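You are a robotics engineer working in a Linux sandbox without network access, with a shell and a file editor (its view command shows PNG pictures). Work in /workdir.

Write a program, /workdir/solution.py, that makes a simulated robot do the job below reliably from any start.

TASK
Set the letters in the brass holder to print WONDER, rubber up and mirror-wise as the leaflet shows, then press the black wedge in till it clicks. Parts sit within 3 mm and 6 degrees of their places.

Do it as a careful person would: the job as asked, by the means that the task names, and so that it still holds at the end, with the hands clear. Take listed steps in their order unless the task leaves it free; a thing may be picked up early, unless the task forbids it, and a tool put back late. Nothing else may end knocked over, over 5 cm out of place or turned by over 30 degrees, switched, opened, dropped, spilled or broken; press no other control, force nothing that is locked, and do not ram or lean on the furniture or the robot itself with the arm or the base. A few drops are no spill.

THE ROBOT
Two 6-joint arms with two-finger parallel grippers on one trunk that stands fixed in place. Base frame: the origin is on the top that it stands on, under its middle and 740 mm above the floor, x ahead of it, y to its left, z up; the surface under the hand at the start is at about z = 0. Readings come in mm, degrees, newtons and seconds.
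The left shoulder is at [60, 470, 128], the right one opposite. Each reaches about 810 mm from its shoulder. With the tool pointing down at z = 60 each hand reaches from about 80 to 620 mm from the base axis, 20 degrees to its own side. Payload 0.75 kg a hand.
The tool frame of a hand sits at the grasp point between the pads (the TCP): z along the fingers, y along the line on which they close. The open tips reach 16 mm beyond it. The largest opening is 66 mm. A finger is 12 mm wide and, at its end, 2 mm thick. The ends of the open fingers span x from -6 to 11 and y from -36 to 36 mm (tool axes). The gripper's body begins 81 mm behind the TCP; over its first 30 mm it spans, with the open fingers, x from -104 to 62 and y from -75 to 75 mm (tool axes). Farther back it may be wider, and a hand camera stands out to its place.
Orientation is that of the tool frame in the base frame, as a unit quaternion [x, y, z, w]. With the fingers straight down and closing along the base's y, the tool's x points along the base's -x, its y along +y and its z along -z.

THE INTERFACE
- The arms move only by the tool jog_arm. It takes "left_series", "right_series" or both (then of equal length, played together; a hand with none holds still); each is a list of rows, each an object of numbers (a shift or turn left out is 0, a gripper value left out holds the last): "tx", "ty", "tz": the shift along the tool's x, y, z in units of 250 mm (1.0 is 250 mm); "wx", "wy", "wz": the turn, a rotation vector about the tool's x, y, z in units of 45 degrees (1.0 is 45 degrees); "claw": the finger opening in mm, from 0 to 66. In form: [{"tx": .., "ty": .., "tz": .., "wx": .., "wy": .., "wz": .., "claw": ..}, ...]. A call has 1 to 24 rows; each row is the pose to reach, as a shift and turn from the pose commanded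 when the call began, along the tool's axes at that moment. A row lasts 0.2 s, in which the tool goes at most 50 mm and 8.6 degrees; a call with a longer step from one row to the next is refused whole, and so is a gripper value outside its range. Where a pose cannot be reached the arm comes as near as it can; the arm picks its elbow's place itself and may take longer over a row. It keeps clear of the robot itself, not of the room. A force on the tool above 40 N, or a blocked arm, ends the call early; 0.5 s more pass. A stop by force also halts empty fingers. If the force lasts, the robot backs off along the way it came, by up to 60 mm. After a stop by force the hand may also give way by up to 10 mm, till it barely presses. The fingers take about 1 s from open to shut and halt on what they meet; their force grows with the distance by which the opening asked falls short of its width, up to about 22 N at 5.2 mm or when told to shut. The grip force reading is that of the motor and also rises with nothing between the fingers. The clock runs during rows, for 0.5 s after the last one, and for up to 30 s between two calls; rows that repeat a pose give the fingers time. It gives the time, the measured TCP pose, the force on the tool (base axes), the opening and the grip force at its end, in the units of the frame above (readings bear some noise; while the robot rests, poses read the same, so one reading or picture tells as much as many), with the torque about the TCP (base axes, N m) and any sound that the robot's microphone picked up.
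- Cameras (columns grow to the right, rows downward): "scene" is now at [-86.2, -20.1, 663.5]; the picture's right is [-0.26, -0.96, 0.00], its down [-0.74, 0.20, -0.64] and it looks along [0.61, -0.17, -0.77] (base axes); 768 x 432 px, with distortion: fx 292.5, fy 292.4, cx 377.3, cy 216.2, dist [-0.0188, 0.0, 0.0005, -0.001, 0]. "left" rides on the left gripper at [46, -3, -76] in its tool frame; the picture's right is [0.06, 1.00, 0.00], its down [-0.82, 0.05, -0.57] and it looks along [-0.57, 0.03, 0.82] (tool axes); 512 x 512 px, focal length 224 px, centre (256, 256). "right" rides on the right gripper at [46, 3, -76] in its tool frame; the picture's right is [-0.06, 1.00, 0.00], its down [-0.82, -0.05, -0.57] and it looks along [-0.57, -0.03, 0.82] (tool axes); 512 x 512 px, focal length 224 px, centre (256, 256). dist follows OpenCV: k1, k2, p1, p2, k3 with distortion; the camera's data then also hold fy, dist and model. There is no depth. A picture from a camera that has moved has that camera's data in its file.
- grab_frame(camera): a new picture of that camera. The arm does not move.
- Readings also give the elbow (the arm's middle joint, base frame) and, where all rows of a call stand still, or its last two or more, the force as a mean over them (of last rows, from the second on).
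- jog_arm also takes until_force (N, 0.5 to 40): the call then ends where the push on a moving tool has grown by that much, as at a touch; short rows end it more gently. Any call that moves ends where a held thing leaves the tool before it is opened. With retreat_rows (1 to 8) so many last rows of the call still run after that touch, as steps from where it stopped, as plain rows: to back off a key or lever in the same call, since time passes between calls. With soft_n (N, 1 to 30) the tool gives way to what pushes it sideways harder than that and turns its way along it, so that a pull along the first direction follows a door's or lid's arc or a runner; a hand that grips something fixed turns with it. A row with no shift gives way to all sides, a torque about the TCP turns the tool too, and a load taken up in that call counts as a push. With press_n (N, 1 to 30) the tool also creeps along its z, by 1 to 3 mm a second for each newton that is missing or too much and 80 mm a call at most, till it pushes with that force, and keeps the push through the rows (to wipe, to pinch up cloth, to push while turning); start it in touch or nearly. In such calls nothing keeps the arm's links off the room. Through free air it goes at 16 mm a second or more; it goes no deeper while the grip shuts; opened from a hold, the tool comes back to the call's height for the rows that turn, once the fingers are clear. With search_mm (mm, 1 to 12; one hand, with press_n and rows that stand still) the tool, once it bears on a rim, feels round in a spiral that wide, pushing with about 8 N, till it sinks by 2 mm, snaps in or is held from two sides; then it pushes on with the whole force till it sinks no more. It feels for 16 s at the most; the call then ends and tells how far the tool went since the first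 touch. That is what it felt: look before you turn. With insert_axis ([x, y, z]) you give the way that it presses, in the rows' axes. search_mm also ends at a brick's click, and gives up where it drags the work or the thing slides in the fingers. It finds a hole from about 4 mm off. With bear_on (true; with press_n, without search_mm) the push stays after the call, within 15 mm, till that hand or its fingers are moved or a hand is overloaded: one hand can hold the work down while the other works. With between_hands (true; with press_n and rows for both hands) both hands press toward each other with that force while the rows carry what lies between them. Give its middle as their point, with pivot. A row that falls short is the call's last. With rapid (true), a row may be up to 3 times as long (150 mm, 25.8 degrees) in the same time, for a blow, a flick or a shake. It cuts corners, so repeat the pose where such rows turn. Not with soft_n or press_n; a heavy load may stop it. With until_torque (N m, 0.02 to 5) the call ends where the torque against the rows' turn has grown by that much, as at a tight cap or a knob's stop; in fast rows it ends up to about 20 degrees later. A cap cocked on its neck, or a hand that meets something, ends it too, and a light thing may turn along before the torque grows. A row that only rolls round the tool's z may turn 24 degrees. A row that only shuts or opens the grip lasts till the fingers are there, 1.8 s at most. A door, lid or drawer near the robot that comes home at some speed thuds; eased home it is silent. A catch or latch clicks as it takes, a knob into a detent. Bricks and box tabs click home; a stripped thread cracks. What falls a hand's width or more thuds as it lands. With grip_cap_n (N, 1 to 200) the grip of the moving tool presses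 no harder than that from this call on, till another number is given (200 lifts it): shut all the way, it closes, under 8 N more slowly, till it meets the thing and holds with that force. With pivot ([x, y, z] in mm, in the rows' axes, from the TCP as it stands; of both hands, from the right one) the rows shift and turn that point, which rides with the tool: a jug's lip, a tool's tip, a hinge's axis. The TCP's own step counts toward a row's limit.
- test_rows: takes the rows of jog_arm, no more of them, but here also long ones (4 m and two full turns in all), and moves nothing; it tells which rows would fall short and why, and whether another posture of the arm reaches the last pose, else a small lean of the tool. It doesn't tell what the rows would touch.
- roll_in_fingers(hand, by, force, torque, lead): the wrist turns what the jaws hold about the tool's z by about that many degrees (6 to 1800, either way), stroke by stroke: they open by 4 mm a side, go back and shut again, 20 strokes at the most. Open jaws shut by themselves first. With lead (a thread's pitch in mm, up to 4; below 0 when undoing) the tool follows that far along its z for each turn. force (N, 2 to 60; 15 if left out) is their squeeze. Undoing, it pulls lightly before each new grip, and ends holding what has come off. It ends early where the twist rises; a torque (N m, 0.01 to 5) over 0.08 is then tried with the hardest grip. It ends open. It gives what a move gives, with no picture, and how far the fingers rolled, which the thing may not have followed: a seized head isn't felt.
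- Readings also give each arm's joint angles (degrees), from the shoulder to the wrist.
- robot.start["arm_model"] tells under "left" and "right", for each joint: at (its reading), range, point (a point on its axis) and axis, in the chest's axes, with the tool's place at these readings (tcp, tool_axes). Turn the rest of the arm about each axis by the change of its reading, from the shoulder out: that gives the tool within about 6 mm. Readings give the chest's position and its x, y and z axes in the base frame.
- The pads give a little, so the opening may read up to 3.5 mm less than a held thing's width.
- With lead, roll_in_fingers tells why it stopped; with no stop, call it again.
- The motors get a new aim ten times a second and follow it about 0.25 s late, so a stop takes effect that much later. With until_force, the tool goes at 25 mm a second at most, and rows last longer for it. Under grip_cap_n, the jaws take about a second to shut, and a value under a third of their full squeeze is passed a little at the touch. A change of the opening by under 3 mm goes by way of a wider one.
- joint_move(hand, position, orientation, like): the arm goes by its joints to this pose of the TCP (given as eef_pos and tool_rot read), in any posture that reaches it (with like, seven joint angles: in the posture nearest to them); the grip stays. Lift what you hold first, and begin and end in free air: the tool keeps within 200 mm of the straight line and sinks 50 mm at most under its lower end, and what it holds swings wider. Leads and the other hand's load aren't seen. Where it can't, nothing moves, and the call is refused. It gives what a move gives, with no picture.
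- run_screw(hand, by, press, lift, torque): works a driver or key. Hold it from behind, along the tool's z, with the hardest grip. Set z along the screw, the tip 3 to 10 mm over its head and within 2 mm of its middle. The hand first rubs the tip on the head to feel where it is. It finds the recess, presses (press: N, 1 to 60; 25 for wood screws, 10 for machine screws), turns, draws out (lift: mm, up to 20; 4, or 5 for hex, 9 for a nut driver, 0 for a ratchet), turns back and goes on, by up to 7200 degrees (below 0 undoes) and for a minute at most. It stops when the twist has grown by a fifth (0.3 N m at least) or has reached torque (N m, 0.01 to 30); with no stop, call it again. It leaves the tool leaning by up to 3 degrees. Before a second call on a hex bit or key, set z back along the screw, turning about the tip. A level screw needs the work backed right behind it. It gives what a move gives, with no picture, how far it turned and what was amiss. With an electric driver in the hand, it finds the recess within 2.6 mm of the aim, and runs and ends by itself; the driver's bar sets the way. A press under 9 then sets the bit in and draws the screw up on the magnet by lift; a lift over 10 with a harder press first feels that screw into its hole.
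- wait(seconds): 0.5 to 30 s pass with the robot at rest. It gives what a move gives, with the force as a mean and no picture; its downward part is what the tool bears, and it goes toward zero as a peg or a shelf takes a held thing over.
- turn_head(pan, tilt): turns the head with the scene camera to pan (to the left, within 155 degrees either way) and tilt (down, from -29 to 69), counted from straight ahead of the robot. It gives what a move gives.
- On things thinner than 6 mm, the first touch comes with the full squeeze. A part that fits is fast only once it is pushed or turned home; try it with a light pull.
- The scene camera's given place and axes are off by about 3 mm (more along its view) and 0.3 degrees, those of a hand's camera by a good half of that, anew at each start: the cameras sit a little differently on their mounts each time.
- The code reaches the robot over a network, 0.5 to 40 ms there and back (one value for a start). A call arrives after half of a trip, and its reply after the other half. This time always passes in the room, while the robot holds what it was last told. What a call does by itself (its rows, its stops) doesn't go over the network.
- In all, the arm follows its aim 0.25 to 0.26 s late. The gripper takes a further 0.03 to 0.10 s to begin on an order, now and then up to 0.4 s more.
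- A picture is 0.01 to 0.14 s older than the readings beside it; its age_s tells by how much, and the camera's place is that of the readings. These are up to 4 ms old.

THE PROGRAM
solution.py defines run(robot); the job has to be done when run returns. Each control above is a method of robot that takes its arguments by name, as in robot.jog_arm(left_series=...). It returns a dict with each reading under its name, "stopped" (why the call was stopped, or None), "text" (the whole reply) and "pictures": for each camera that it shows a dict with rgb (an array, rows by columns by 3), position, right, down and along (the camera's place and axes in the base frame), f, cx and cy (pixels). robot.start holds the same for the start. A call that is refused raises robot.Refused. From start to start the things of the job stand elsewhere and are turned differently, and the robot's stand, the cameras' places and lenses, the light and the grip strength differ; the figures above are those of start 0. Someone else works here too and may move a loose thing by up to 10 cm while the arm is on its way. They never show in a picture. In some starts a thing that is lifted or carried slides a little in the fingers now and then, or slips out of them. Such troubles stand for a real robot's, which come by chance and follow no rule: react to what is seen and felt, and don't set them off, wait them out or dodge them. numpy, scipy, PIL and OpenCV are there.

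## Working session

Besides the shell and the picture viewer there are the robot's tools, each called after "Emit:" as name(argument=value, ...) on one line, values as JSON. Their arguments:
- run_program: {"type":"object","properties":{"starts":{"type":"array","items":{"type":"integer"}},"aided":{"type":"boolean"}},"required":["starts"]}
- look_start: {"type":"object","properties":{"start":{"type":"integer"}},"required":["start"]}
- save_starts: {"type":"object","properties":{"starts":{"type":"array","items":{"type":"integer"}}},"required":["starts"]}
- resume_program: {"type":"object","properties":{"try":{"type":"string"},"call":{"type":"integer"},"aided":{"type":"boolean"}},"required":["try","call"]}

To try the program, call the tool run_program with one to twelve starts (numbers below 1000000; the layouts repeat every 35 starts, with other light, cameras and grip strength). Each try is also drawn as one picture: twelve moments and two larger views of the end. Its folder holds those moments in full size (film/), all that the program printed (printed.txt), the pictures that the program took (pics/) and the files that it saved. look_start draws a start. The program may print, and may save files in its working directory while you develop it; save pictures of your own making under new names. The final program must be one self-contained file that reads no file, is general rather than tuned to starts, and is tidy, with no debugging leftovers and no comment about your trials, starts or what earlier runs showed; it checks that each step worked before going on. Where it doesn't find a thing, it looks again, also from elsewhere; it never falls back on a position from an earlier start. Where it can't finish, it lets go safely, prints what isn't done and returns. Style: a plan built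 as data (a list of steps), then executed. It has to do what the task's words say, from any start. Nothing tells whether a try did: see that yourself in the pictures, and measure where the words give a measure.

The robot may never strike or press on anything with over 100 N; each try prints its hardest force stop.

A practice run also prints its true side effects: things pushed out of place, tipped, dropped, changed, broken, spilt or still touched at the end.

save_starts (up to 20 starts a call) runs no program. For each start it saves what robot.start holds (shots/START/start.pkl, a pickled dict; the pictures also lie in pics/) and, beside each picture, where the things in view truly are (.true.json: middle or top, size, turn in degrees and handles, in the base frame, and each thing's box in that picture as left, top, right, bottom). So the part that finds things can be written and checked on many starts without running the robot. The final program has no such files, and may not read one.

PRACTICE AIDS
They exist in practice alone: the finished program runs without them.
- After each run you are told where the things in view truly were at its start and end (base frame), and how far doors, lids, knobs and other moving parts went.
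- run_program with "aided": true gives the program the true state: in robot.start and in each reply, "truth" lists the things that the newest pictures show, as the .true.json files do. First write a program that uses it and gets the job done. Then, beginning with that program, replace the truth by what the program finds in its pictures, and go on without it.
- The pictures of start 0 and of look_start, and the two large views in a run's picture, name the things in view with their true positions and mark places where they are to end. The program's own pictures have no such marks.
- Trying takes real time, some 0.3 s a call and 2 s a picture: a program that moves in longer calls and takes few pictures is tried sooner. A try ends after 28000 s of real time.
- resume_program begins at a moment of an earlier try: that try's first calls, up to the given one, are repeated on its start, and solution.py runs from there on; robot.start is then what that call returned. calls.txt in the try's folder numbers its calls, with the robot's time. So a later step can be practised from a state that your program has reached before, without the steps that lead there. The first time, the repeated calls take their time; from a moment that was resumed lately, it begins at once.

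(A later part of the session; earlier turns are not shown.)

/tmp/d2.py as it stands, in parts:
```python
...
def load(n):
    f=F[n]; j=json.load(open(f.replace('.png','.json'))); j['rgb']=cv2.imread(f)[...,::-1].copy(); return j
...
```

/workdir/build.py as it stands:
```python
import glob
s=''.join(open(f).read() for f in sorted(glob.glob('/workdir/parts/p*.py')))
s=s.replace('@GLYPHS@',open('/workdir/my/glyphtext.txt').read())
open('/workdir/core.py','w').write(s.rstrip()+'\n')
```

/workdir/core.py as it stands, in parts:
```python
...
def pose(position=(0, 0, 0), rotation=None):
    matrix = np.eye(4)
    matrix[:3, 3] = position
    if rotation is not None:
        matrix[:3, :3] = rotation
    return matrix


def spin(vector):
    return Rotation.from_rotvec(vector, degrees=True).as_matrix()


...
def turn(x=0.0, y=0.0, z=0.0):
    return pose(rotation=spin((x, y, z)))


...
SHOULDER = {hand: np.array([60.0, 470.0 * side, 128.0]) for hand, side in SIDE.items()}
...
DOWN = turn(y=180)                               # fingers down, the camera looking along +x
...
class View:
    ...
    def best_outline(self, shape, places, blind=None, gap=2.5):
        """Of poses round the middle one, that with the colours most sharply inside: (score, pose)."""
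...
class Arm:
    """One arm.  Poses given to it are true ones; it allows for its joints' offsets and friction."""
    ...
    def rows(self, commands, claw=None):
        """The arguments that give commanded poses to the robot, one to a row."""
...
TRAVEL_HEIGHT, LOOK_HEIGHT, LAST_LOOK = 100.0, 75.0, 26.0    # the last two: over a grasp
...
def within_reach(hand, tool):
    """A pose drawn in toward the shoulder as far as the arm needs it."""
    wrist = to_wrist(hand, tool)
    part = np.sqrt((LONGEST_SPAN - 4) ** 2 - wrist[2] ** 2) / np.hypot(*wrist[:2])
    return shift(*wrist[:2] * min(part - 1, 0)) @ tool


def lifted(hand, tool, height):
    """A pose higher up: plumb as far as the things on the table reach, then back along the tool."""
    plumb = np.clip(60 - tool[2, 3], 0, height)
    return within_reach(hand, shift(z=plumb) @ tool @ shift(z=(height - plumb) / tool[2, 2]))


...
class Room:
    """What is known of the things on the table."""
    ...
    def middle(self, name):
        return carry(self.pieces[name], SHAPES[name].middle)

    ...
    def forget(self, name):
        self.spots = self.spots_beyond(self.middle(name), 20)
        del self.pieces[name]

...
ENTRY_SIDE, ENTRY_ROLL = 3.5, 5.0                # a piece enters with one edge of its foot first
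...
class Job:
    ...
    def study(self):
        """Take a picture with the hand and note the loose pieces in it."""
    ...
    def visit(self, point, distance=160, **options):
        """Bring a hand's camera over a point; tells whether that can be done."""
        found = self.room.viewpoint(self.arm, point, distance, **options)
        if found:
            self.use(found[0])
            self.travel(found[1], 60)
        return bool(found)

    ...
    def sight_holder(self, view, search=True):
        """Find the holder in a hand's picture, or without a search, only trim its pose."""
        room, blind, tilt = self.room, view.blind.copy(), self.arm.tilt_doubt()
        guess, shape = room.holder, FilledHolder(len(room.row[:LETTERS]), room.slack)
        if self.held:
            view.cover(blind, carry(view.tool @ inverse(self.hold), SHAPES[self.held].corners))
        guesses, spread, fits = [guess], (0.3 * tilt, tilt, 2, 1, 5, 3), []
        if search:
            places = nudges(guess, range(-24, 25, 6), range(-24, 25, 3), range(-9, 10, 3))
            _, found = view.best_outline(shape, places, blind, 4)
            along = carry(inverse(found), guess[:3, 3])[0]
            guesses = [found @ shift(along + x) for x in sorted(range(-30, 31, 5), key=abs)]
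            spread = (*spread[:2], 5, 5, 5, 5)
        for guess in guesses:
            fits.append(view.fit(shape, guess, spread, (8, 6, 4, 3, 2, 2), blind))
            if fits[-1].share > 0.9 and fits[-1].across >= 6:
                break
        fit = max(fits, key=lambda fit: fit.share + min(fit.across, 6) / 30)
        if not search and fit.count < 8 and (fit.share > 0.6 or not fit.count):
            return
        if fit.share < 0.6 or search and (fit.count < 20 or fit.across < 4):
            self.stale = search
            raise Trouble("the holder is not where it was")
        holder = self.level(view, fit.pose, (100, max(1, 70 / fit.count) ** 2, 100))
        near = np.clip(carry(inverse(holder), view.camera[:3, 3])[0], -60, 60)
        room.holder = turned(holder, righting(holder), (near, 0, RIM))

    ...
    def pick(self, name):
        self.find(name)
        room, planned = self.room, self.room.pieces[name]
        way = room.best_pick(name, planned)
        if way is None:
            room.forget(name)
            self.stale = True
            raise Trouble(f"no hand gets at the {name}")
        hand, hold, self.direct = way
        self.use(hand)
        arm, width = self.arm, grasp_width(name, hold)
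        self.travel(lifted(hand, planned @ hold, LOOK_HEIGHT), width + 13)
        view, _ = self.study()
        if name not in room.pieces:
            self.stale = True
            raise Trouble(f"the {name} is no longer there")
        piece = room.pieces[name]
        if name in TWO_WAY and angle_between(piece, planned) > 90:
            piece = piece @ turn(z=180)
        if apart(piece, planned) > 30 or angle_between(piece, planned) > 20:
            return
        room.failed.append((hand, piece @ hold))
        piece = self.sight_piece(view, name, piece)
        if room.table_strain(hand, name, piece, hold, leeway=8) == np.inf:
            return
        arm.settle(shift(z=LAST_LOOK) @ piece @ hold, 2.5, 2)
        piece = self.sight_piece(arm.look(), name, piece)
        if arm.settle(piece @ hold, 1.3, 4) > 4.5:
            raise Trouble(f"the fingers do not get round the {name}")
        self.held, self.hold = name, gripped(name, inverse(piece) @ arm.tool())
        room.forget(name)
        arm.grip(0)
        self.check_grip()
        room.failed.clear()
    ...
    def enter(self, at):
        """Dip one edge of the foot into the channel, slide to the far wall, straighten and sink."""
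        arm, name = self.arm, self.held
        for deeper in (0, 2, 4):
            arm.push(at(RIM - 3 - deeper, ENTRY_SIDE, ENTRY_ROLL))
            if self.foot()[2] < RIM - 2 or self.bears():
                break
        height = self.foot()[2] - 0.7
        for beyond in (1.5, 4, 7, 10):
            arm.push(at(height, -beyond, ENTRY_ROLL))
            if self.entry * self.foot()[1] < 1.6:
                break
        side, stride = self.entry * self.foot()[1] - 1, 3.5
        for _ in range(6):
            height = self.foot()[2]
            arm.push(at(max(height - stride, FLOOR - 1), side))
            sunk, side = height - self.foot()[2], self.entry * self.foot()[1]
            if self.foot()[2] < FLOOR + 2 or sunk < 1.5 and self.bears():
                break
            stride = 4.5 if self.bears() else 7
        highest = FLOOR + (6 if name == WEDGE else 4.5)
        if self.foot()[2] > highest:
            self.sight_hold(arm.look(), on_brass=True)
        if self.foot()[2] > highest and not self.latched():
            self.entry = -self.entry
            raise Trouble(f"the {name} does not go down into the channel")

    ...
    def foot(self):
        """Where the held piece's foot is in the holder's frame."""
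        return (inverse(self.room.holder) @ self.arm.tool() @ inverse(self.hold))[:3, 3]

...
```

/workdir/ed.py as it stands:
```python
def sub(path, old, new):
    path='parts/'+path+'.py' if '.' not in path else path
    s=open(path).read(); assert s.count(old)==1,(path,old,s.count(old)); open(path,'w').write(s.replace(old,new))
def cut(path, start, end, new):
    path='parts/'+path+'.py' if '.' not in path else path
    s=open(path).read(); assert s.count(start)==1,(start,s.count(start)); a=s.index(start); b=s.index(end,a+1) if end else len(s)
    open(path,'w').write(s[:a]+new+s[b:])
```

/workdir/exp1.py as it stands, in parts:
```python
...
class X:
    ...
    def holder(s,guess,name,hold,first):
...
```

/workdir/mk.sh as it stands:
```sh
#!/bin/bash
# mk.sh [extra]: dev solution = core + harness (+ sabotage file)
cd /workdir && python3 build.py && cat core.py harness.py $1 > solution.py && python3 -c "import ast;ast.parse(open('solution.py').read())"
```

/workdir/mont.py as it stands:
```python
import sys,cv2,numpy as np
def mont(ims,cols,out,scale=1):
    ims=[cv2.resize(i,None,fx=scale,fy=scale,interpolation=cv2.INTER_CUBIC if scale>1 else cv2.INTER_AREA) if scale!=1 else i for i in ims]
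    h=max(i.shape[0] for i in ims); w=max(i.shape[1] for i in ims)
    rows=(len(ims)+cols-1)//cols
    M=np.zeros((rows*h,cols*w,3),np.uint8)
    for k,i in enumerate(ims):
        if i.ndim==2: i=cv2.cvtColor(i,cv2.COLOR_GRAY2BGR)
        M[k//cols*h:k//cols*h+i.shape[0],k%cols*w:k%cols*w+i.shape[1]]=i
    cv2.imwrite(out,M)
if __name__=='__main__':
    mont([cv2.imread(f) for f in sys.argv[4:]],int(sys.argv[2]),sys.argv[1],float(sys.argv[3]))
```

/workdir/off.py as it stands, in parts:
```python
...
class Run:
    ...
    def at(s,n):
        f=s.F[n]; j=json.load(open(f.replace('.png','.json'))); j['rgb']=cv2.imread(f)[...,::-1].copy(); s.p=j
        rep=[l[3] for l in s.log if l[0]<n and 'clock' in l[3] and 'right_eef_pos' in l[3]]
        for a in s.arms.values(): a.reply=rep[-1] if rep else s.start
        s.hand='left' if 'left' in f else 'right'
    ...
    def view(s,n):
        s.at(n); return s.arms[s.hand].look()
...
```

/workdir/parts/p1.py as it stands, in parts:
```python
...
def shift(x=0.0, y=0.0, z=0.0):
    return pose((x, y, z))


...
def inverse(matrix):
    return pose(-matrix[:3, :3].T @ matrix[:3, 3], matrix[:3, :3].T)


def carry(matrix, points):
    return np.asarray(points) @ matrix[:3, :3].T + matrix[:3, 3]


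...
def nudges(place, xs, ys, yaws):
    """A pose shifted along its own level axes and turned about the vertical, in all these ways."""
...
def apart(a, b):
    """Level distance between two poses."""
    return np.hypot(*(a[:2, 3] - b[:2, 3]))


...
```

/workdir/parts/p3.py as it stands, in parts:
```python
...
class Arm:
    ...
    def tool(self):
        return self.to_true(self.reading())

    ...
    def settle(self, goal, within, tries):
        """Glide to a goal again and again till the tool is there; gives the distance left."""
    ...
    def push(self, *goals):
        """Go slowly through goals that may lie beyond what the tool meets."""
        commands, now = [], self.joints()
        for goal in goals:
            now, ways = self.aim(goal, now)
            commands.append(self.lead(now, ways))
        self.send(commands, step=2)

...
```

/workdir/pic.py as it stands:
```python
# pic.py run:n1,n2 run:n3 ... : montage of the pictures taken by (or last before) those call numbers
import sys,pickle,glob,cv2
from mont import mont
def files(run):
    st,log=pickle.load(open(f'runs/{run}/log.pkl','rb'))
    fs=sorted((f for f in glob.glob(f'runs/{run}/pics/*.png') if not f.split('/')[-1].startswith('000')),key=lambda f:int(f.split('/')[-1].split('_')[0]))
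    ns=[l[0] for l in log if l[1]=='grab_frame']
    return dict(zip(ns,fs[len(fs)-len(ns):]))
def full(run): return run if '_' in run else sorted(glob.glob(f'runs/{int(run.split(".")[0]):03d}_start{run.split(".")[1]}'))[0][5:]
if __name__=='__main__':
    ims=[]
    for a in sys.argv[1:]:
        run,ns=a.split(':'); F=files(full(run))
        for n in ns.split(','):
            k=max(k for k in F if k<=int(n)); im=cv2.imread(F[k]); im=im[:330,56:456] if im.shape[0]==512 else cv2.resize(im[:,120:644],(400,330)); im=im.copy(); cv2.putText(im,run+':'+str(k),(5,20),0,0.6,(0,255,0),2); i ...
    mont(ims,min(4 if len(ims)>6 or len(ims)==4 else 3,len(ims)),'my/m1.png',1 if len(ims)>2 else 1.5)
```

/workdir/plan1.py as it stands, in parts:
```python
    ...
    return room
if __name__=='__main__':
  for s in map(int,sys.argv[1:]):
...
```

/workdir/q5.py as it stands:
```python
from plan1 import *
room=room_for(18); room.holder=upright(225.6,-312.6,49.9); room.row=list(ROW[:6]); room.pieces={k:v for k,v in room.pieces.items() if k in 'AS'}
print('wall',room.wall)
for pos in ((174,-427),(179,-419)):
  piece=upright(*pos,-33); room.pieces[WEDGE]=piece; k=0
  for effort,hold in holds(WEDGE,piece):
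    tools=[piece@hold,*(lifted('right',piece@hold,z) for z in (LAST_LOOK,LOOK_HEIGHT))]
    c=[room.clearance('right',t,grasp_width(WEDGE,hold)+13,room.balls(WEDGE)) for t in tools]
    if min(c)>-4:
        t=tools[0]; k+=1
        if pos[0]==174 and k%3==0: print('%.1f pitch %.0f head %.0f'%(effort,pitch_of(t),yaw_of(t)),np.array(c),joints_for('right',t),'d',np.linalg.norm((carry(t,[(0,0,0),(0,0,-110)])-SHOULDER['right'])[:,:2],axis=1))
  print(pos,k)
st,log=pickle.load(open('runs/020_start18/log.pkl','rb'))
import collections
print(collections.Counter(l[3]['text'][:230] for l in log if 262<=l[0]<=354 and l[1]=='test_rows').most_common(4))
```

```bash
cd /workdir && python3 pic.py 20.18:261 && sed -n '/pick wedge/,$p' runs/020_start18/res.txt | head -20
```

```text
245   265  pick wedge
248   269   survey -> S(348,-467,91) A(273,-75,-90) strangers [] H [ 225.6 -312.6    0. ] [ 0.   0.  49.9]
250   270   survey -> S(348,-467,91) A(273,-75,-90) strangers [] H [ 225.6 -312.6    0. ] [ 0.   0.  49.9]
252   272   study -> S(348,-467,91) A(273,-75,-90) strangers [] off [-0.2 -0.4 -0.4  5.6 -0.7  0.1]
261   275   study -> A(273,-75,-90) S(336,-463,92) wedge(174,-427,146) strangers [(194, -393)] off [-0.2 -0.4 -0.4  5.6 -0.7  0.1]
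354   275   !! pick no hand gets at the wedge
354   275  recover 
357   279  survey -> A(273,-75,-90) S(336,-463,92) strangers [(194, -393)] H [ 225.6 -312.6    0. ] [ 0.   0.  49.9]
357   279  pick wedge
361   282   study -> A(273,-75,-90) S(336,-463,92) strangers [] off [-0.2 -0.4 -0.4  5.6 -0.7  0.1]
364   286   survey -> A(273,-75,-90) S(336,-463,92) strangers [] H [ 225.6 -312.6    0. ] [ 0.   0.  49.9]
366   287   survey -> A(273,-75,-90) S(336,-463,92) strangers [] H [ 225.6 -312.6    0. ] [ 0.   0.  49.9]
368   290   study -> A(273,-75,-90) S(336,-463,92) strangers [] off [-0.2 -0.4 -0.4  5.6 -0.7  0.1]
378   292   study -> A(273,-75,-90) S(336,-463,92) wedge(174,-427,-33) strangers [(194, -394)] off [-0.2 -0.4 -0.4  5.6 -0.7  0.1]
466   292   !! pick no hand gets at the wedge
466   292  recover 
469   297  survey -> A(273,-75,-90) S(336,-463,92) strangers [(194, -394)] H [ 225.6 -312.6    0. ] [ 0.   0.  49.9]
469   297  pick wedge
473   300   study -> A(273,-75,-90) S(336,-463,92) strangers [] off [-0.2 -0.4 -0.4  5.6 -0.7  0.1]
476   303   survey -> A(273,-75,-90) S(336,-463,92) strangers [] H [ 225.6 -312.6    0. ] [ 0.   0.  49.9]
```

View /workdir/my/m1.png

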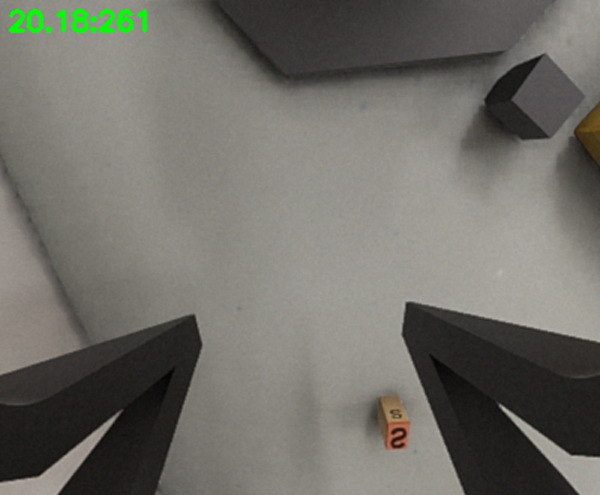

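```bash
cd /workdir && python3 q5.py; grep -A12 "pick R" runs/0{17,18,19}_start0/res.txt 2>/dev/null | head -30; grep -A8 "pick N" runs/019_start16/res.txt | head -30
```

```text
wall -634.0
2.0 pitch -24 head 57 [-1.5 13.2 13.1] [ 35.3 -13.3 149.9  -9.5  66.2 163.8] d [123.2 161.6]
2.0 pitch -0 head -123 [ 2.6  3.  23.5] [ 22.5 -32.9 159.6   0.   53.3 -34.5] d [127.5 127.5]
2.8 pitch 34 head 147 [ 5.6 24.8 54. ] [ -6.   -5.2 147.4  15.7  69.5  17.3] d [127.1 172.9]
3.0 pitch 12 head -123 [11.8 14.9 38.9] [ 31.1 -22.  154.1  -6.1  58.9 -22.2] d [129.4 148.9]
4.0 pitch -24 head 57 [ 0.3 12.1 12.1] [ 35.7 -12.6 149.2  -9.3  66.2 164.2] d [126.5 165.2]
4.0 pitch -24 head -33 [ 3.6 11.7 36.6] [  -0.   -16.3  152.6   14.2   64.9 -155.4] d [120.5 150.9]
4.0 pitch 24 head -123 [10.8 30.2 57.9] [ 36.3 -11.1 148.5  -9.1  65.6 -15.3] d [131.  170.2]
4.8 pitch 34 head 147 [ 7.4 26.7 56.5] [ -6.5  -4.6 146.7  15.4  69.7  17. ] d [129.7 176.2]
5.0 pitch -36 head -33 [ 3.9 18.8 19.8] [  -5.6   -5.4  147.9   16.6   71.1 -162.8] d [121.9 168.4]
9.0 pitch -0 head 162 [-1.9  2.  22.8] [ 19.8 -33.8 160.1  -0.   53.7  37.8] d [124.2 124.2]
10.0 pitch 12 head 162 [ 5.8 13.4 39.7] [ 10.2 -23.1 154.8   6.6  59.   24.3] d [126.  144.8]
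11.0 pitch -0 head 162 [ 2.1  4.8 24.9] [ 18.7 -32.9 159.6  -0.   53.3  36.7] d [127.4 127.4]
11.0 pitch 24 head 162 [ 6.3 27.5 53.7] [  4.5 -12.1 149.4   9.9  65.4  16.6] d [127.6 165.6]
11.8 pitch 34 head 162 [ 7.  27.6 65.5] [  1.5  -3.1 144.9  11.4  71.   12.6] d [128.7 182. ]
12.0 pitch -36 head -18 [-2.   2.2  3.1] [   1.4   -2.8  144.8   11.8   72.8 -167.7] d [125.  180.6]
12.0 pitch 12 head 162 [ 3.  11.2 36. ] [ 10.9 -23.9 155.4   6.7  59.2  24.9] d [122.8 141.5]
12.0 pitch 12 head 162 [ 9.  15.8 43.5] [  9.6 -22.2 154.2   6.5  58.9  23.7] d [129.2 148.3]
13.0 pitch -24 head 72 [ 6.3 14.6 36.4] [ 40.5 -15.9 152.3 -13.6  65.1 156.5] d [120.4 152. ]
13.0 pitch 24 head -108 [ 6.3 18.7 40.9] [ 41.4 -14.5 151.6 -13.3  64.4 -22.6] d [123.9 156.4]
13.0 pitch 24 head 132 [-2.9  3.7 32. ] [ -8.3 -16.3 153.3  16.9  63.   29.3] d [126.4 151.4]
13.8 pitch 34 head -138 [ 6.4 21.8 56. ] [ 31.1  -2.3 143.8  -6.4  72.   -7.1] d [126.2 185. ]
13.8 pitch 34 head -138 [ 5.5 22.1 52.9] [ 31.4  -1.  142.3  -6.2  72.4  -6.9] d [133.7 192.8]
14.0 pitch -36 head -48 [ 4.2 15.4 20.9] [ -14.2   -7.   149.7   20.4   69.6 -159. ] d [125. 163.]
14.0 pitch -36 head -48 [ 1.5  8.9 26.8] [ -13.    -8.1  151.    21.2   69.3 -158.2] d [121.9 157.4]
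19.0 pitch 12 head -153 [ 8.2 10.6 43.2] [ 22.4 -21.4 153.6  -1.1  59.8  -3.9] d [127.  149.8]
20.0 pitch 24 head -153 [ 9.1 24.6 57.6] [ 23.3 -10.  147.3  -1.6  66.7  -2.7] d [129.  173.6]
20.8 pitch 34 head -153 [ 1.3 21.1 55.3] [ 23.8  -1.  142.3  -1.9  72.7  -2.1] d [130.4 191.7]
21.0 pitch -36 head 87 [ 2.5 15.2 31.8] [ 53.8  -7.1 149.8 -20.1  69.7 159.3] d [123.5 162.1]
21.0 pitch 12 head -153 [12.2 14.4 46.3] [ 22.5 -20.5 152.9  -1.1  59.6  -3.8] d [131.  153.8]
22.0 pitch 24 head 177 [ 7.6 23.4 60.2] [ 11.  -11.5 148.8   6.2  66.2  10.3] d [124.8 166.9]
22.0 pitch 24 head 177 [12.8 28.9 64.2] [ 10.5 -10.  147.3   5.9  66.2   9.9] d [132.2 174.5]
22.8 pitch 34 head 177 [ 7.3 24.9 63.9] [  9.1  -2.4 144.    7.1  71.9   7.9] d [126.1 184.3]
22.8 pitch 34 head 177 [ 5.  25.4 66.2] [  8.7  -1.2 142.5   6.8  72.3   7.7] d [133.5 192.1]
(174, -427) 101
(179, -419) 125
[("right hand would fall short: row 1 (row 1: the arm would meet the robot's body; short by 71.0 mm and 31.0 degrees; no clear posture reaches the last pose from here)", 3), ("right hand would fall short: row 1 (row 1: the arm would meet the robot's body; short by 78.0 mm and 90.0 degrees; no clear posture reaches the last pose from here)", 3), ("right hand would fall short: row 1 (row 1: the arm would meet the robot's body; short by 70.0 mm and 30.0 degrees; no clear posture reaches the last pose from here)", 2), ("right hand would fall short: row 1 (row 1: the arm would meet the robot's body; short by 81.0 mm and 91.0 degrees; no clear posture reaches the last pose from here)", 2)]
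runs/017_start0/res.txt:  8    10  pick R
runs/017_start0/res.txt- 10    12   study -> D(318,-205,29) N(348,-257,23) W(240,-123,31) strangers [(492, -47), (342, -414), (293, -498), (416, 214), (275, -24), (140, -379), (284, -389)] off [-0.1 -0.7 -0.7 -1.8 -0.7  0.1]
runs/017_start0/res.txt- 12    15   study -> D(318,-205,29) N(348,-257,23) W(240,-123,31) A(269,-18,-94) strangers [(492, -47), (342, -414), (293, -498), (416, 214), (140, -379), (284, -389)] off [-0.1 -0.5 -0.5 -2.2 -0.5  0.1]
runs/017_start0/res.txt- 14    18   study -> D(318,-205,29) N(348,-257,23) W(240,-123,31) A(269,-18,-94) E(488,-40,-179) strangers [(342, -414), (293, -498), (416, 214), (140, -379), (284, -389)] off [-0.1 -0.5 -0.5 -2.1 -0.5  0.5]
runs/017_start0/res.txt- 16    22   study -> D(318,-205,29) N(348,-257,23) W(240,-123,31) A(269,-18,-94) E(488,-40,-179) S(339,-407,85) strangers [(293, -498), (416, 214), (140, -379), (284, -389)] off [-0.1 -0.5 -0.5 -2.1 -0.5  0.4]
runs/017_start0/res.txt- 18    24   study -> D(318,-205,29) N(348,-257,23) W(240,-123,31) A(269,-18,-94) E(488,-40,-179) S(338,-412,85) strangers [(293, -498), (416, 214), (140, -379)] off [-0.1 -0.5 -0.5 -2.  -0.4  0.4]
runs/017_start0/res.txt- 20    26   study -> D(318,-205,29) N(348,-257,23) W(240,-123,31) A(269,-18,-94) E(488,-40,-179) S(338,-412,85) O(289,-491,70) strangers [(416, 214), (140, -379)] off [-0.2 -0.5 -0.5 -1.9 -0.4  0.4]
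runs/017_start0/res.txt- 27    28   study -> D(318,-205,29) N(348,-257,23) W(240,-123,31) A(269,-18,-94) E(488,-40,-179) S(338,-412,85) O(289,-491,70) R(140,-367,-98) wedge(288,-391,26) strangers [(416, 214)] off [-0.2 -0.5 -0.5 -1.9 -0.4  0.4]
runs/017_start0/res.txt- 77    35   study -> D(318,-205,29) N(348,-257,23) W(240,-123,31) A(269,-18,-94) E(488,-40,-179) S(338,-412,85) O(289,-491,70) wedge(284,-396,21) R(135,-374,-97) strangers [(416, 214), (182, -294)] off [-0.2 -0.4 -0.4 -2.  -0.3  0.4]
runs/017_start0/res.txt- 77    35  pick -> None right w 35.1 hold None
runs/017_start0/res.txt: 77    35  pick R
runs/017_start0/res.txt-144    39   study -> D(318,-205,29) N(348,-257,23) W(240,-123,31) A(269,-18,-94) E(488,-40,-179) S(338,-412,85) O(289,-491,70) wedge(284,-396,21) R(136,-374,-98) strangers [(416, 214), (199, -296)] off [-0.2 -0.4 -0.4 -2.  -0.3  0.5]
runs/017_start0/res.txt-147    39   sight_piece -> [ 136.  -374.9   -0.8] [ -0.    0.  -98.1] true [ 136. -375.    0.] [ -0.  -0. -94.]
runs/017_start0/res.txt-150    42   sight_piece -> [ 134.7 -374.9   -1.7] [ -0.    0.  -97.8] true [ 136. -375.    0.] [ -0.  -0. -94.]
runs/017_start0/res.txt-154    47     SLID [-7.4  0.1 -2.7] [-0.3 24.8 -0.4] {}
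runs/017_start0/res.txt-154    47  pick -> R right w 21.0 hold [-18.1  -0.3  29.1] [-163.7   -0.4  -73.9]
runs/017_start0/res.txt-154    47  put_down R
runs/017_start0/res.txt-154    47   !! put_down there is no room to put the R down
runs/017_start0/res.txt-154    47  recover 
runs/017_start0/res.txt-160    52  survey -> D(318,-205,29) N(348,-257,23) W(240,-123,31) A(269,-18,-94) E(488,-40,-179) S(338,-412,85) O(289,-491,70) wedge(284,-396,21) strangers [(199, -296), (416, 213), (169, -288)] H [ 239.1 -265.9   -2.1] [ -0.    0.  174.1]
runs/017_start0/res.txt-160    52  put_down R
runs/017_start0/res.txt-160    52   !! put_down there is no room to put the R down
runs/017_start0/res.txt-160    52  recover 
--
runs/018_start0/res.txt:  8    10  pick R
runs/018_start0/res.txt- 10    12   study -> D(318,-206,29) N(348,-258,23) W(239,-124,31) strangers [(492, -47), (343, -415), (292, -498), (416, 214), (274, -24), (140, -379), (284, -389)] off [-0.1 -0.5 -0.5 -2.1 -0.5  0.1]
runs/018_start0/res.txt- 12    15   study -> D(318,-206,29) N(348,-258,23) W(239,-124,31) A(269,-19,-94) strangers [(492, -47), (343, -415), (292, -498), (416, 214), (140, -379), (284, -389)] off [-0.1 -0.4 -0.4 -2.3 -0.4  0.1]
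runs/018_start0/res.txt- 14    18   study -> D(318,-206,29) N(348,-258,23) W(239,-124,31) A(269,-19,-94) E(489,-40,-179) strangers [(343, -415), (292, -498), (416, 214), (140, -379), (284, -389)] off [-0.1 -0.4 -0.4 -2.1 -0.4  0.5]
runs/018_start0/res.txt- 16    22   study -> D(318,-206,29) N(348,-258,23) W(239,-124,31) A(269,-19,-94) E(489,-40,-179) S(339,-408,85) strangers [(292, -498), (416, 214), (140, -379), (284, -389)] off [-0.1 -0.4 -0.4 -2.2 -0.4  0.5]
runs/018_start0/res.txt- 18    24   study -> D(318,-206,29) N(348,-258,23) W(239,-124,31) A(269,-19,-94) E(489,-40,-179) S(338,-412,85) wedge(281,-384,25) strangers [(292, -498), (416, 214), (140, -379)] off [-0.1 -0.4 -0.4 -2.1 -0.4  0.5]
280   164  pick N
282   166   study -> A(217,-11,-90) W(284,-56,2) O(406,-247,117) wedge(417,-52,5) S(286,-407,88) strangers [(82, -354), (358, 205), (213, -40), (222, 227)] off [ 0.1 -0.3 -0.3  0.9  0.7  0.4]
290   168   study -> A(217,-11,-90) W(284,-56,2) O(406,-247,117) wedge(417,-52,5) S(286,-407,88) N(77,-344,165) strangers [(358, 205), (213, -40), (222, 227)] off [ 0.1 -0.3 -0.3  0.9  0.7  0.4]
317   170   study -> A(217,-11,-90) W(284,-56,2) O(406,-247,117) wedge(417,-52,5) S(286,-407,88) N(77,-344,165) strangers [(358, 205), (213, -40), (222, 227)] off [ 0.1 -0.3 -0.3  0.9  0.7  0.4]
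317   170   sight_piece -> [  77.2 -345.1   -2.9] [  0.  -0. 165.] true [  81. -348.    0.] [  0.   0. -13.]
322   173   sight_piece -> [  78.3 -346.1   -4.2] [  0.   -0.  164.9] true [  81. -348.    0.] [  0.   0. -13.]
327   179  pick -> N right w 18.2 direct 0 hold [ 0.1 -8.  28.4] pitch 34
327   179  put_down N
334   188     push piece [ 55.3 110.1  -2.6] [ -0.2   0.6 165.9] F [-0.4  0.1  3.9] w 18.2
--
337   193  pick N
339   196   study -> A(217,-11,-90) O(406,-247,117) wedge(417,-52,5) S(286,-407,88) N(290,-148,164) W(284,-57,2) strangers [(358, 205), (213, -40), (222, 227)] off [ 0.1 -0.2 -0.2  0.8  0.8  0.3]
339   196   sight_piece -> [ 290.4 -149.1   -2.1] [  0.   -0.  164.8] true [ 292. -152.    0.] [  0.   0. -14.]
341   200     settle left 4.7 of 2.5 after 2
342   200   sight_piece -> [ 291.2 -150.3   -2.3] [ -0.   -0.  165.1] true [ 292. -152.    0.] [  0.   0. -14.]
347   206  pick -> N right w 20.9 direct 1 hold [-2.7 -0.4 33.3] pitch -1
347   206  insert N cost 0.0 slack 0 entry 8
350   213   sight_holder -> piece [25.7 -1.3 55.7] [ 0.6  0.3 -0.9] TRUE N dxyz [26.8  1.  56. ] yaw 0 tilt 1
352   216     settle left 3.1 of 2.0 after 2
```

```bash
cd /workdir && ./mk.sh && cp core.py my/core_tmp.py && cat core.py > solution.py && cat >> solution.py <<'E'

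def run(robot):
    import pickle,re
    arm=Arm(robot,'right',[])
    out=[]
    def test(bearing,z,rel,flip,pitch,roll,claw):
        tools=[]
        for r in [230]+list(range(170,80,-4)):
            p=SHOULDER['right']*(1,1,0)+spin((0,0,bearing))@(r,0,z)
            # lean outward (pitch) in the vertical plane of the heading
            tools.append(pose(p)@turn(z=bearing+rel)@turn(y=pitch)@turn(x=roll)@turn(z=flip)@DOWN)
        t=robot.test_rows(**arm.rows(np.array(tools),claw))['text']
        out.append(((bearing,z,rel,flip,pitch,roll,claw),t))
    for z in (22,45,70):
      for flip in (0,180):
        for rel in (0,30,-30,60,-60,90,-90):
          for pitch in ((0,24,36,48,60) if abs(rel)<90 else (0,)):
            test(23,z,rel,flip,pitch,0,36)
    for claw in (10,66):
      for flip in (0,180):
        test(23,22,0,flip,36,0,claw); test(23,22,90,flip,0,0,claw)
    for roll in (-40,-25,-12,12,25,40):
      for flip in (0,180):
        for z in (22,60): test(23,z,90,flip,0,roll,66)
    for b in (-17,0,51,68,85):
      for flip in (0,180):
        for z in (22,60): test(b,z,0,flip,36,0,36)
    pickle.dump(out,open('near.pkl','wb'))
E
```

```text
(no output)
```

Emit:
run_program(starts=[18])

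```text
start 18: the program ran to its end; ended at 2 s after 214 calls; force stops 0; side effects: none; picture: runs/021_start18/film.png
truly, at the start (base frame, mm): brass letter holder middle [229.0, -312.0, 12.0], turned 49.0 degrees; letter r stamp middle [344.0, -374.0, 16.0], turned 166.0 degrees; letter e stamp middle [383.0, -166.0, 16.0], turned -100.0 degrees; letter d stamp middle [248.0, -208.0, 16.0], turned -144.0 degrees; letter n stamp middle [321.0, -109.0, 16.0], turned -84.0 degrees; letter o stamp middle [341.0, -330.0, 16.0], turned 37.0 degrees; letter w stamp middle [382.0, -78.0, 16.0], turned 163.0 degrees; locking wedge middle [179.0, -419.0, 14.0], turned -35.0 degrees; shrine column middle [423.0, 345.0, 69.0], turned -90.0 degrees; letter s stamp middle [338.0, -460.0, 16.0], turned -90.0 degrees; shrine plinth middle [318.0, 495.0, 10.0], turned -90.0 degrees; shrine column middle [423.0, 285.0, 69.0], turned -90.0 degrees; column stand middle [423.0, 315.0, 10.0], turned -90.0 degrees; leaflet middle [627.0, 495.0, 133.0], turned -90.0 degrees; shrine roof middle [298.0, 270.0, 22.0], turned -90.0 degrees; leaflet middle [613.0, -275.0, 133.0], turned -94.0 degrees
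truly, at the end (base frame, mm): brass letter holder middle [229.0, -312.0, 12.0], turned 49.0 degrees; letter r stamp middle [344.0, -374.0, 16.0], turned 166.0 degrees; letter e stamp middle [383.0, -166.0, 16.0], turned -100.0 degrees; letter d stamp middle [248.0, -208.0, 16.0], turned -144.0 degrees; letter n stamp middle [321.0, -109.0, 16.0], turned -84.0 degrees; letter o stamp middle [341.0, -330.0, 16.0], turned 37.0 degrees; letter w stamp middle [382.0, -78.0, 16.0], turned 163.0 degrees; locking wedge middle [179.0, -419.0, 14.0], turned -35.0 degrees; shrine column middle [423.0, 345.0, 69.0], turned -90.0 degrees; letter s stamp middle [338.0, -460.0, 16.0], turned -90.0 degrees; shrine plinth middle [318.0, 495.0, 10.0], turned -90.0 degrees; shrine column middle [423.0, 285.0, 69.0], turned -90.0 degrees; column stand middle [423.0, 315.0, 10.0], turned -90.0 degrees; leaflet middle [627.0, 495.0, 133.0], turned -90.0 degrees; shrine roof middle [298.0, 270.0, 22.0], turned -90.0 degrees; leaflet middle [613.0, -275.0, 133.0], turned -94.0 degrees
```

```bash
cd /workdir && python3 - <<'E'
import pickle,re
O=pickle.load(open('runs/021_start18/near.pkl','rb'))
print(O[0][1][:900]); print(O[3][1][:900]); print(O[20][1][:900])
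E
```

```text
right hand would fall short: row 12, 13, 14, 15, 16, 17, 18, 19, 20, 21, 22, 23, 24 (row 12: the arm would meet the robot's body; short by 5.0 mm and 0.0 degrees; no clear posture reaches the last pose from here)
right hand would fall short: row 17, 18, 19, 20, 21, 22, 23, 24 (row 17: the arm would meet the robot's body; short by 5.0 mm and 0.0 degrees; no clear posture reaches the last pose from here)
right hand would fall short: row 2, 3, 4, 5, 6, 7, 8, 9, 10, 11, 12, 13, 14, 15, 16, 17, 18, 19, 20, 21, 22, 23, 24 (row 2: the arm would meet the robot's body; short by 8.0 mm and 0.0 degrees; no clear posture reaches the last pose from here)
```

```bash
cd /workdir && python3 - <<'E'
import pickle,re,itertools
O=pickle.load(open('runs/021_start18/near.pkl','rb'))
R=[230]+list(range(170,80,-4))
def lim(t):
    m=re.search(r'row ([\d, ]+) \(row (\d+): ([^;]*); short by ([\d.]+) mm and ([\d.]+)',t)
    if not m: return 'ok  '
    n=int(m[2]); s=float(m[4])
    return '%3d%s'%(R[n-1]+s,' ' if 'body' in m[3] else '?') if n>1 else 'X%3d'%s
L={k:lim(t) for k,t in O}
for flip in (0,180):
  print('flip',flip,'(0: camera outside)   pitch 0 24 36 48 60')
  for rel in (0,30,-30,60,-60,90,-90):
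    print('%4d'%rel,' | '.join(' '.join(L.get((23,z,rel,flip,p,0,36),'    ') for p in (0,24,36,48,60)) for z in (22,45,70)))
for k,t in O[162:]: print(k,lim(t))
E
```

```text
flip 0 (0: camera outside)   pitch 0 24 36 48 60
   0 135  117  116  115  115  | 127  125  127  127  129  | 123  126  128  128  129 
  30 162  140  138  136  136  | 153  143  145  146  147  | 145  144  146  147  147 
 -30 151  130  128  126  125  | 143  136  138  140  141  | 136  137  139  141  141 
  60 179  166  159  154  152  | 174  162  158  154  154  | 161  157  156  154  154 
 -60 178  159  150  149  148  | 170  155  151  152  153  | 158  153  151  152  153 
  90 175                      | 171                      | 160                     
 -90 174                      | 171                      | 160                     
flip 180 (0: camera outside)   pitch 0 24 36 48 60
   0 X  5 X  7 X  8 X  8 X  8 | X  5 X  7 X  7 X  7 X  7 | X  5 X  6 X  7 X  7 X  7
  30 160  138  135  133  131  | 155  137  140  142  143  | 143  137  141  142  144 
 -30 150  128  123  121  119  | 144  128  133  135  137  | 133  130  133  135  137 
  60 177  165  158  152  150  | 173  163  158  152  151  | 160  156  154  152  152 
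 -60 178  157  148  146  145  | 171  157  149  150  150  | 157  151  149  149  150 
  90 174                      | 171                      | 160                     
 -90 175                      | 171                      | 160                     
(23, 22, 0, 0, 36, 0, 10) 116 
(23, 22, 90, 0, 0, 0, 10) 175 
(23, 22, 0, 180, 36, 0, 10) X  8
(23, 22, 90, 180, 0, 0, 10) 174 
(23, 22, 0, 0, 36, 0, 66) 116 
(23, 22, 90, 0, 0, 0, 66) 175 
(23, 22, 0, 180, 36, 0, 66) X  8
(23, 22, 90, 180, 0, 0, 66) 174 
(23, 22, 90, 0, 0, -40, 66) X 15
(23, 60, 90, 0, 0, -40, 66) 229 
(23, 22, 90, 180, 0, -40, 66) X 15
(23, 60, 90, 180, 0, -40, 66) 230 
(23, 22, 90, 0, 0, -25, 66) 223 
(23, 60, 90, 0, 0, -25, 66) 189 
(23, 22, 90, 180, 0, -25, 66) 223 
(23, 60, 90, 180, 0, -25, 66) 189 
(23, 22, 90, 0, 0, -12, 66) 204 
(23, 60, 90, 0, 0, -12, 66) 176 
(23, 22, 90, 180, 0, -12, 66) 204 
(23, 60, 90, 180, 0, -12, 66) 176 
(23, 22, 90, 0, 0, 12, 66) 163 
(23, 60, 90, 0, 0, 12, 66) 157 
(23, 22, 90, 180, 0, 12, 66) 162 
(23, 60, 90, 180, 0, 12, 66) 157 
(23, 22, 90, 0, 0, 25, 66) 151 
(23, 60, 90, 0, 0, 25, 66) 153 
(23, 22, 90, 180, 0, 25, 66) 151 
(23, 60, 90, 180, 0, 25, 66) 153 
(23, 22, 90, 0, 0, 40, 66) 150 
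(23, 60, 90, 0, 0, 40, 66) 151 
(23, 22, 90, 180, 0, 40, 66) 151 
(23, 60, 90, 180, 0, 40, 66) 152 
(-17, 22, 0, 0, 36, 0, 36) 118 
(-17, 60, 0, 0, 36, 0, 36) 129 
(-17, 22, 0, 180, 36, 0, 36) X  8
(-17, 60, 0, 180, 36, 0, 36) X  6
(0, 22, 0, 0, 36, 0, 36) 115 
(0, 60, 0, 0, 36, 0, 36) 126 
(0, 22, 0, 180, 36, 0, 36) X  6
(0, 60, 0, 180, 36, 0, 36) X  5
(51, 22, 0, 0, 36, 0, 36) 116 
(51, 60, 0, 0, 36, 0, 36) 127 
(51, 22, 0, 180, 36, 0, 36) X 12
(51, 60, 0, 180, 36, 0, 36) X 11
(68, 22, 0, 0, 36, 0, 36) 115 
(68, 60, 0, 0, 36, 0, 36) 125 
(68, 22, 0, 180, 36, 0, 36) X 14
(68, 60, 0, 180, 36, 0, 36) X 13
(85, 22, 0, 0, 36, 0, 36) 115 
(85, 60, 0, 0, 36, 0, 36) 125 
(85, 22, 0, 180, 36, 0, 36) X 18
(85, 60, 0, 180, 36, 0, 36) X 17
```

```bash
cd /workdir && grep -n -A34 "insert O" runs/020_start17/res.txt | cut -c1-200 | head -60; cat q2.py
```

```text
91:189   223  insert O cost 0.0 slack 0 entry 7
92-191   225   sight_holder -> piece [10.7 -2.6 56.1] [-0.4  0.1  0.4] TRUE O dxyz [10.9 -5.8 57. ] yaw 1 tilt 1
93-193   227     settle left 4.5 of 2.0 after 2
94-196   230   sight_holder -> piece [ 7.7  2.7 29.7] [4.5 0.6 0. ] TRUE O dxyz [ 7.1 -1.7 30. ] yaw 0 tilt 5
95-199   233     push piece [ 7.4  4.8 19.6] [ 5.8 -0.8  0.3] F [0.5 1.9 0.4] w 20.8
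96-200   235     push piece [ 6.1  2.3 19.4] [ 5.4 -0.3  0.6] F [ 0.7  3.6 -1.8] w 20.8
97-201   236     push piece [ 5.   1.7 19.9] [5.3 0.2 0.5] F [0.  2.6 2.3] w 20.8
98-202   237     push piece [ 4.2  0.5 21.8] [ 5.7 -0.4  0.7] F [1.6 7.2 1.2] w 20.8
99-203   239     push piece [ 8.3 -0.7 21.7] [ 0.4 -0.4 -0.4] F [-3.5 -5.5  9.7] w 20.8
100-204   239   !! insert the O does not go down into the channel
101-204   239  recover 
102:205   241  insert O cost 0.0 slack 0 entry 7
103-207   242   sight_holder -> piece [ 9.2 -2.6 59. ] [-0.2  0.  -0.1] TRUE O dxyz [ 8.9 -5.8 60. ] yaw 0 tilt 1
104-209   244     settle left 4.1 of 2.0 after 2
105-211   247     settle left 2.2 of 2.0 after 2
106-212   247   sight_holder -> piece [ 5.7 -5.6 28.4] [-5.4  0.7  0.2] TRUE O dxyz [ 4.9 -6.6 29. ] yaw 0 tilt 6
107-214   249     push piece [ 7.  -2.3 21.2] [-4.2 -0.5 -0. ] F [ 0.8  1.4 -0.1] w 20.8
108-215   250     push piece [ 7.1 -2.3 20.8] [-5.  -0.3  0.1] F [-2.2 -2.6  6.8] w 20.8
109-216   252     push piece [ 7.8 -0.5 20.6] [-4.3 -0.2 -0.3] F [-0.  -2.5  7.1] w 20.8
110-217   253     push piece [ 5.8  2.  16.3] [0.2 0.1 0.2] F [ 2.4  4.3 -1.1] w 20.8
111-218   256     push piece [5.5 1.7 9.4] [-0.3 -0.1  0.2] F [-0.8 -0.7  0.9] w 20.8
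112-219   258     push piece [-0.5  1.9 10.3] [ 0.5 -0.3 -0.2] F [ 4.7  4.6 -0.5] w 20.8
113-224   266  sight_holder -> [ 280.7 -121.4   -2.4] [-0.  -0.   2.6] 
114-224   266  check_row -> slack 0.5 TRUE O dxyz [ 0.1 -0.5 11. ] yaw 1 tilt 0
115-224   266  pick W
116-226   269   study -> wedge(376,27,144) S(339,-411,91) A(268,-18,-89) W(220,-45,12) strangers [] off [0.  0.3 0.3 2.  0.1 1.2]
117-226   269   sight_piece -> [220.5 -45.9  -3.8] [ 0.  -0.  12.6] true [221. -47.   0.] [ 0.  0. 13.]
118-228   272     settle left 4.3 of 2.5 after 2
119-229   272   sight_piece -> [219.5 -45.7  -3.6] [ 0.  -0.  12.9] true [221. -47.   0.] [ 0.  0. 13.]
120-235   279  pick -> W right w 20.8 direct 1 hold [-3.4 -0.  33.3] pitch -1
121-235   279  insert W cost 0.0 slack 0 entry 8
122-237   281   sight_holder -> piece [-12.5  -0.5  53.5] [-0.5  0.2  0.2] TRUE W dxyz [-13.3  -3.8  55. ] yaw 0 tilt 1
123-239   284     settle left 4.1 of 2.0 after 2
124-242   286   sight_holder -> piece [ 7.7 -4.1 28.6] [-5.3  0.3 -0. ] TRUE W dxyz [ 6.6 -5.5 29. ] yaw 0 tilt 5
125-244   289     push piece [ 9.  -3.2 21.7] [-4.4 -0.5 -0.3] F [ 1.2  1.8 -0. ] w 20.8
126-245   290     push piece [ 8.6 -2.6 20.8] [-3.9 -0.9  0.2] F [-0.  -0.9  9.1] w 20.8
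127-246   292     push piece [ 6.5  1.4 18.1] [-5.5  0.3 -0. ] F [-2.5 -3.7  0. ] w 20.8
128-247   293     push piece [ 8.4  1.9 14.5] [-0.1  0.  -0.1] F [ 2.4  2.8 -1.6] w 20.8
129-248   294     push piece [ 7.8  2.7 10.2] [ 0.6 -0.1  0.4] F [1.4 1.7 0.9] w 20.8
130-249   297     push piece [-0.2  2.1 11.3] [ 0.2 -0.7 -0.2] F [ 4.7  3.1 -0.5] w 20.8
131-254   304  sight_holder -> [ 281.  -121.3   -3.1] [-0.  -0.   2.5] 
132-254   304  check_row -> slack 0.0 TRUE W dxyz [ 0.8 -0.3 11. ] yaw 0 tilt 0
133-254   304  pick wedge
134-257   314   study -> wedge(376,25,142) S(339,-411,91) A(264,-16,-91) strangers [] off [-0.  -0.4 -0.4  1.9 -0.4  0. ]
135-257   314   sight_piece -> [376.8  25.4  -0.3] [  0.   0. 142.] true [378.  23.   0.] [  0.   0. 143.]
136-260   317   sight_piece -> [378.2  26.3  -0.2] [  0.    0.  141.9] true [378.  23.   0.] [  0.   0. 143.]
from off import *
ims=[]
for run,ns in (('20.15',(93,)),('20.17',(196,)),('20.23',(382,))):
  r=Run(run); rec=pickle.load(open(f'runs/{r.run}/rec.pkl','rb'))
  for n,name,a,k,st in rec:
    if name=='sight_holder' and n in ns:
        v=r.view(n); v.camera=st['camera']; v.tool=st['tool']
        blind=v.blind.copy(); v.cover(blind, carry(v.tool @ inverse(st['hold']), SHAPES[st['held']].corners))
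        shape=FilledHolder(len(st['row']),st['slack']); tilt=st['tilt']; guess=st['holder']
        ims.append(overlay(v,shape,guess,blind,box=(180,0,380,260),k=2))
        if a[0]:
            places = nudges(guess, range(-24, 25, 6), range(-24, 25, 3), range(-9, 10, 3))
            sc,found=v.best_outline(shape,places,blind,4); print((inverse(guess)@found)[:3,3],spin_of(inverse(guess)@found)); guess=found@shift(carry(inverse(found),guess[:3,3])[0])
        fit=v.fit(shape,guess,(0.3*tilt,tilt,*((5,5,5,5) if a[0] else (2,1,5,3))),(8,6,4,3,2,2),blind)
        print(run,n,a,tilt,(inverse(st['holder'])@fit.pose)[:3,3],spin_of(inverse(st['holder'])@fit.pose),fit[1:])
        ims.append(overlay(v,shape,fit.pose,blind,box=(180,0,380,260),k=2))
mont(ims,4,'my/m1.png',1)
```

```bash
cd /workdir && python3 - <<'E'
from ed import *
sub('p4','''def lifted(hand, tool, height):
    """A pose higher up: plumb as far as the things on the table reach, then back along the tool."""
    plumb = np.clip(60 - tool[2, 3], 0, height)
    return within_reach(hand, shift(z=plumb) @ tool @ shift(z=(height - plumb) / tool[2, 2]))
''','''def raised(hand, tool, height):
    """A pose higher up: back along the tool, but plumb among the things where the arm has room."""
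    cramped = apart(tool, pose(SHOULDER[hand])) < 160
    plumb = 0 if cramped else np.clip(60 - tool[2, 3], 0, height)
    return shift(z=plumb) @ tool @ shift(z=(height - plumb) / tool[2, 2])


def lifted(hand, tool, height):
    return within_reach(hand, raised(hand, tool, height))
''')
sub('p5','arm.settle(shift(z=LAST_LOOK) @ piece @ hold, 2.5, 2)','arm.settle(raised(hand, piece @ hold, LAST_LOOK), 2.5, 2)')
sub('p5','''        if way is None:
            room.forget(name)
            self.stale = True
            raise Trouble''','''        if way is None:
            if self.visit(room.middle(name), 130):
                self.study()
            else:
                room.forget(name)
            raise Trouble''')
sub('p5','''        guesses, spread, fits = [guess], (0.3 * tilt, tilt, 2, 1, 5, 3), []
        if search:
            places = nudges(guess, range(-24, 25, 6), range(-24, 25, 3), range(-9, 10, 3))
            _, found = view.best_outline(shape, places, blind, 4)
            along = carry(inverse(found), guess[:3, 3])[0]
            guesses = [found @ shift(along + x) for x in sorted(range(-30, 31, 5), key=abs)]
            spread = (*spread[:2], 5, 5, 5, 5)
        for guess in guesses:
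            fits.append(view.fit(shape, guess, spread, (8, 6, 4, 3, 2, 2), blind))
            if fits[-1].share > 0.9 and fits[-1].across >= 6:
                break
        fit = max(fits, key=lambda fit: fit.share + min(fit.across, 6) / 30)
''','''        if search:
            places = nudges(guess, range(-24, 25, 6), range(-24, 25, 3), range(-9, 10, 3))
            alongs, spread = sorted(range(-30, 31, 5), key=abs), (0.3 * tilt, tilt, 5, 5, 5, 5)
        else:
            places = nudges(guess, [0], range(-6, 7), [0])
            alongs, spread = [0], (0.3 * tilt, tilt, 2, 1, 5, 3)
        _, found = view.best_outline(shape, places, blind, 4)
        found, fits = found @ shift(carry(inverse(found), guess[:3, 3])[0]), []
        for x in alongs:
            fits.append(view.fit(shape, found @ shift(x), spread, (8, 6, 4, 3, 2, 2), blind))
            if fits[-1].share > 0.9 and fits[-1].across >= 6:
                break
        fit = max(fits, key=lambda fit: fit.share + min(fit.across, 6) / 30
                  - (apart(fit.pose, found) / 60) ** 2)
''')
sub('p5','''        for beyond in (1.5, 4, 7, 10):
            arm.push(at(height, -beyond, ENTRY_ROLL))
            if self.entry * self.foot()[1] < 1.6:
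                break
        side, stride = self.entry * self.foot()[1] - 1, 3.5
''','''        side = np.inf
        for beyond in (1.5, 4, 7, 10):
            arm.push(at(height, -beyond, ENTRY_ROLL))
            before, side = side, self.entry * self.foot()[1]
            if side < 1.6 or side < 3.2 and before - side < 1:
                break
        side, stride = side - 1, 3.5
''')
E
./mk.sh; cat > q7.py <<'E'
# replay sight_holder on recorded states
from off import *
import glob
class J(Job):
    def __init__(s): pass
    def level(s,view,place,spread): s.raw=place; return place
def replay(run,only=None):
  r=Run(run); rec=pickle.load(open(f'runs/{r.run}/rec.pkl','rb'))
  for i,(n,name,a,k,st) in enumerate(rec):
    if name=='sight_holder' and (not only or n in only):
        v=r.view(n); v.camera=st['camera']; v.tool=st['tool']
        j=J(); j.room=Room(r.arms); j.arm=r.arms[r.hand]; j.arm.tilt_doubt=lambda: st['tilt']; j.held,j.hold=st['held'],st['hold']; j.room.holder=st['holder']; j.room.row=st['row']; j.room.slack=st['slack']; j.raw=None
        nxt=[q[4]['holder'] for q in rec[i+1:i+2]]
        try: j.sight_holder(v,*a,**k); res='ok' if j.raw is not None else 'skip'
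        except Trouble as t: res='FAIL'
        d=carry(inverse(st['holder']),j.room.holder[:3,3]); e=carry(inverse(nxt[0]),j.room.holder[:3,3]) if nxt else np.zeros(3)
        if res!='ok' or abs(e[:2]).max()>2: print(run,n,a,st['held'],res,'moved',d,'vs old result',e)
if __name__=='__main__':
  for run in sys.argv[1:]: replay(run)
E
python3 q7.py 20.15 20.23 20.17 20.7 20.18
```

```text
20.15 93 (False,) E ok moved [ 0.8 -5.   1.1] vs old result [ 0.8 -5.   1.1]
20.15 100 (False,) E ok moved [ 0.4 -4.9  1. ] vs old result [ 0.4 -4.9  1. ]
20.15 108 (False,) E ok moved [ 0.4 -5.2  0.9] vs old result [ 0.4 -5.2  0.9]
20.23 11 () None ok moved [-2.8 -1.5  1.7] vs old result [-2.2  1.2 -0.3]
20.23 382 (True,) wedge ok moved [ 1.2 -8.6  6.8] vs old result [27.5  0.  -1.1]
20.23 421 (True,) wedge ok moved [ 4.7  6.6 -7.2] vs old result [-23.2   0.    0.1]
20.17 10 () None ok moved [10.4 -2.9 -2.6] vs old result [ 2.6  1.5 -0.7]
20.7 11 () None ok moved [-12.2  -1.2  -8.8] vs old result [4.7 2.6 1.1]
20.18 7 () None ok moved [-11.4 -24.5  -4. ] vs old result [-4.6  0.9  0.8]
20.18 231 (False,) W ok moved [ 0.   1.7 -1.1] vs old result [ 2.4 -0.  -0. ]
```

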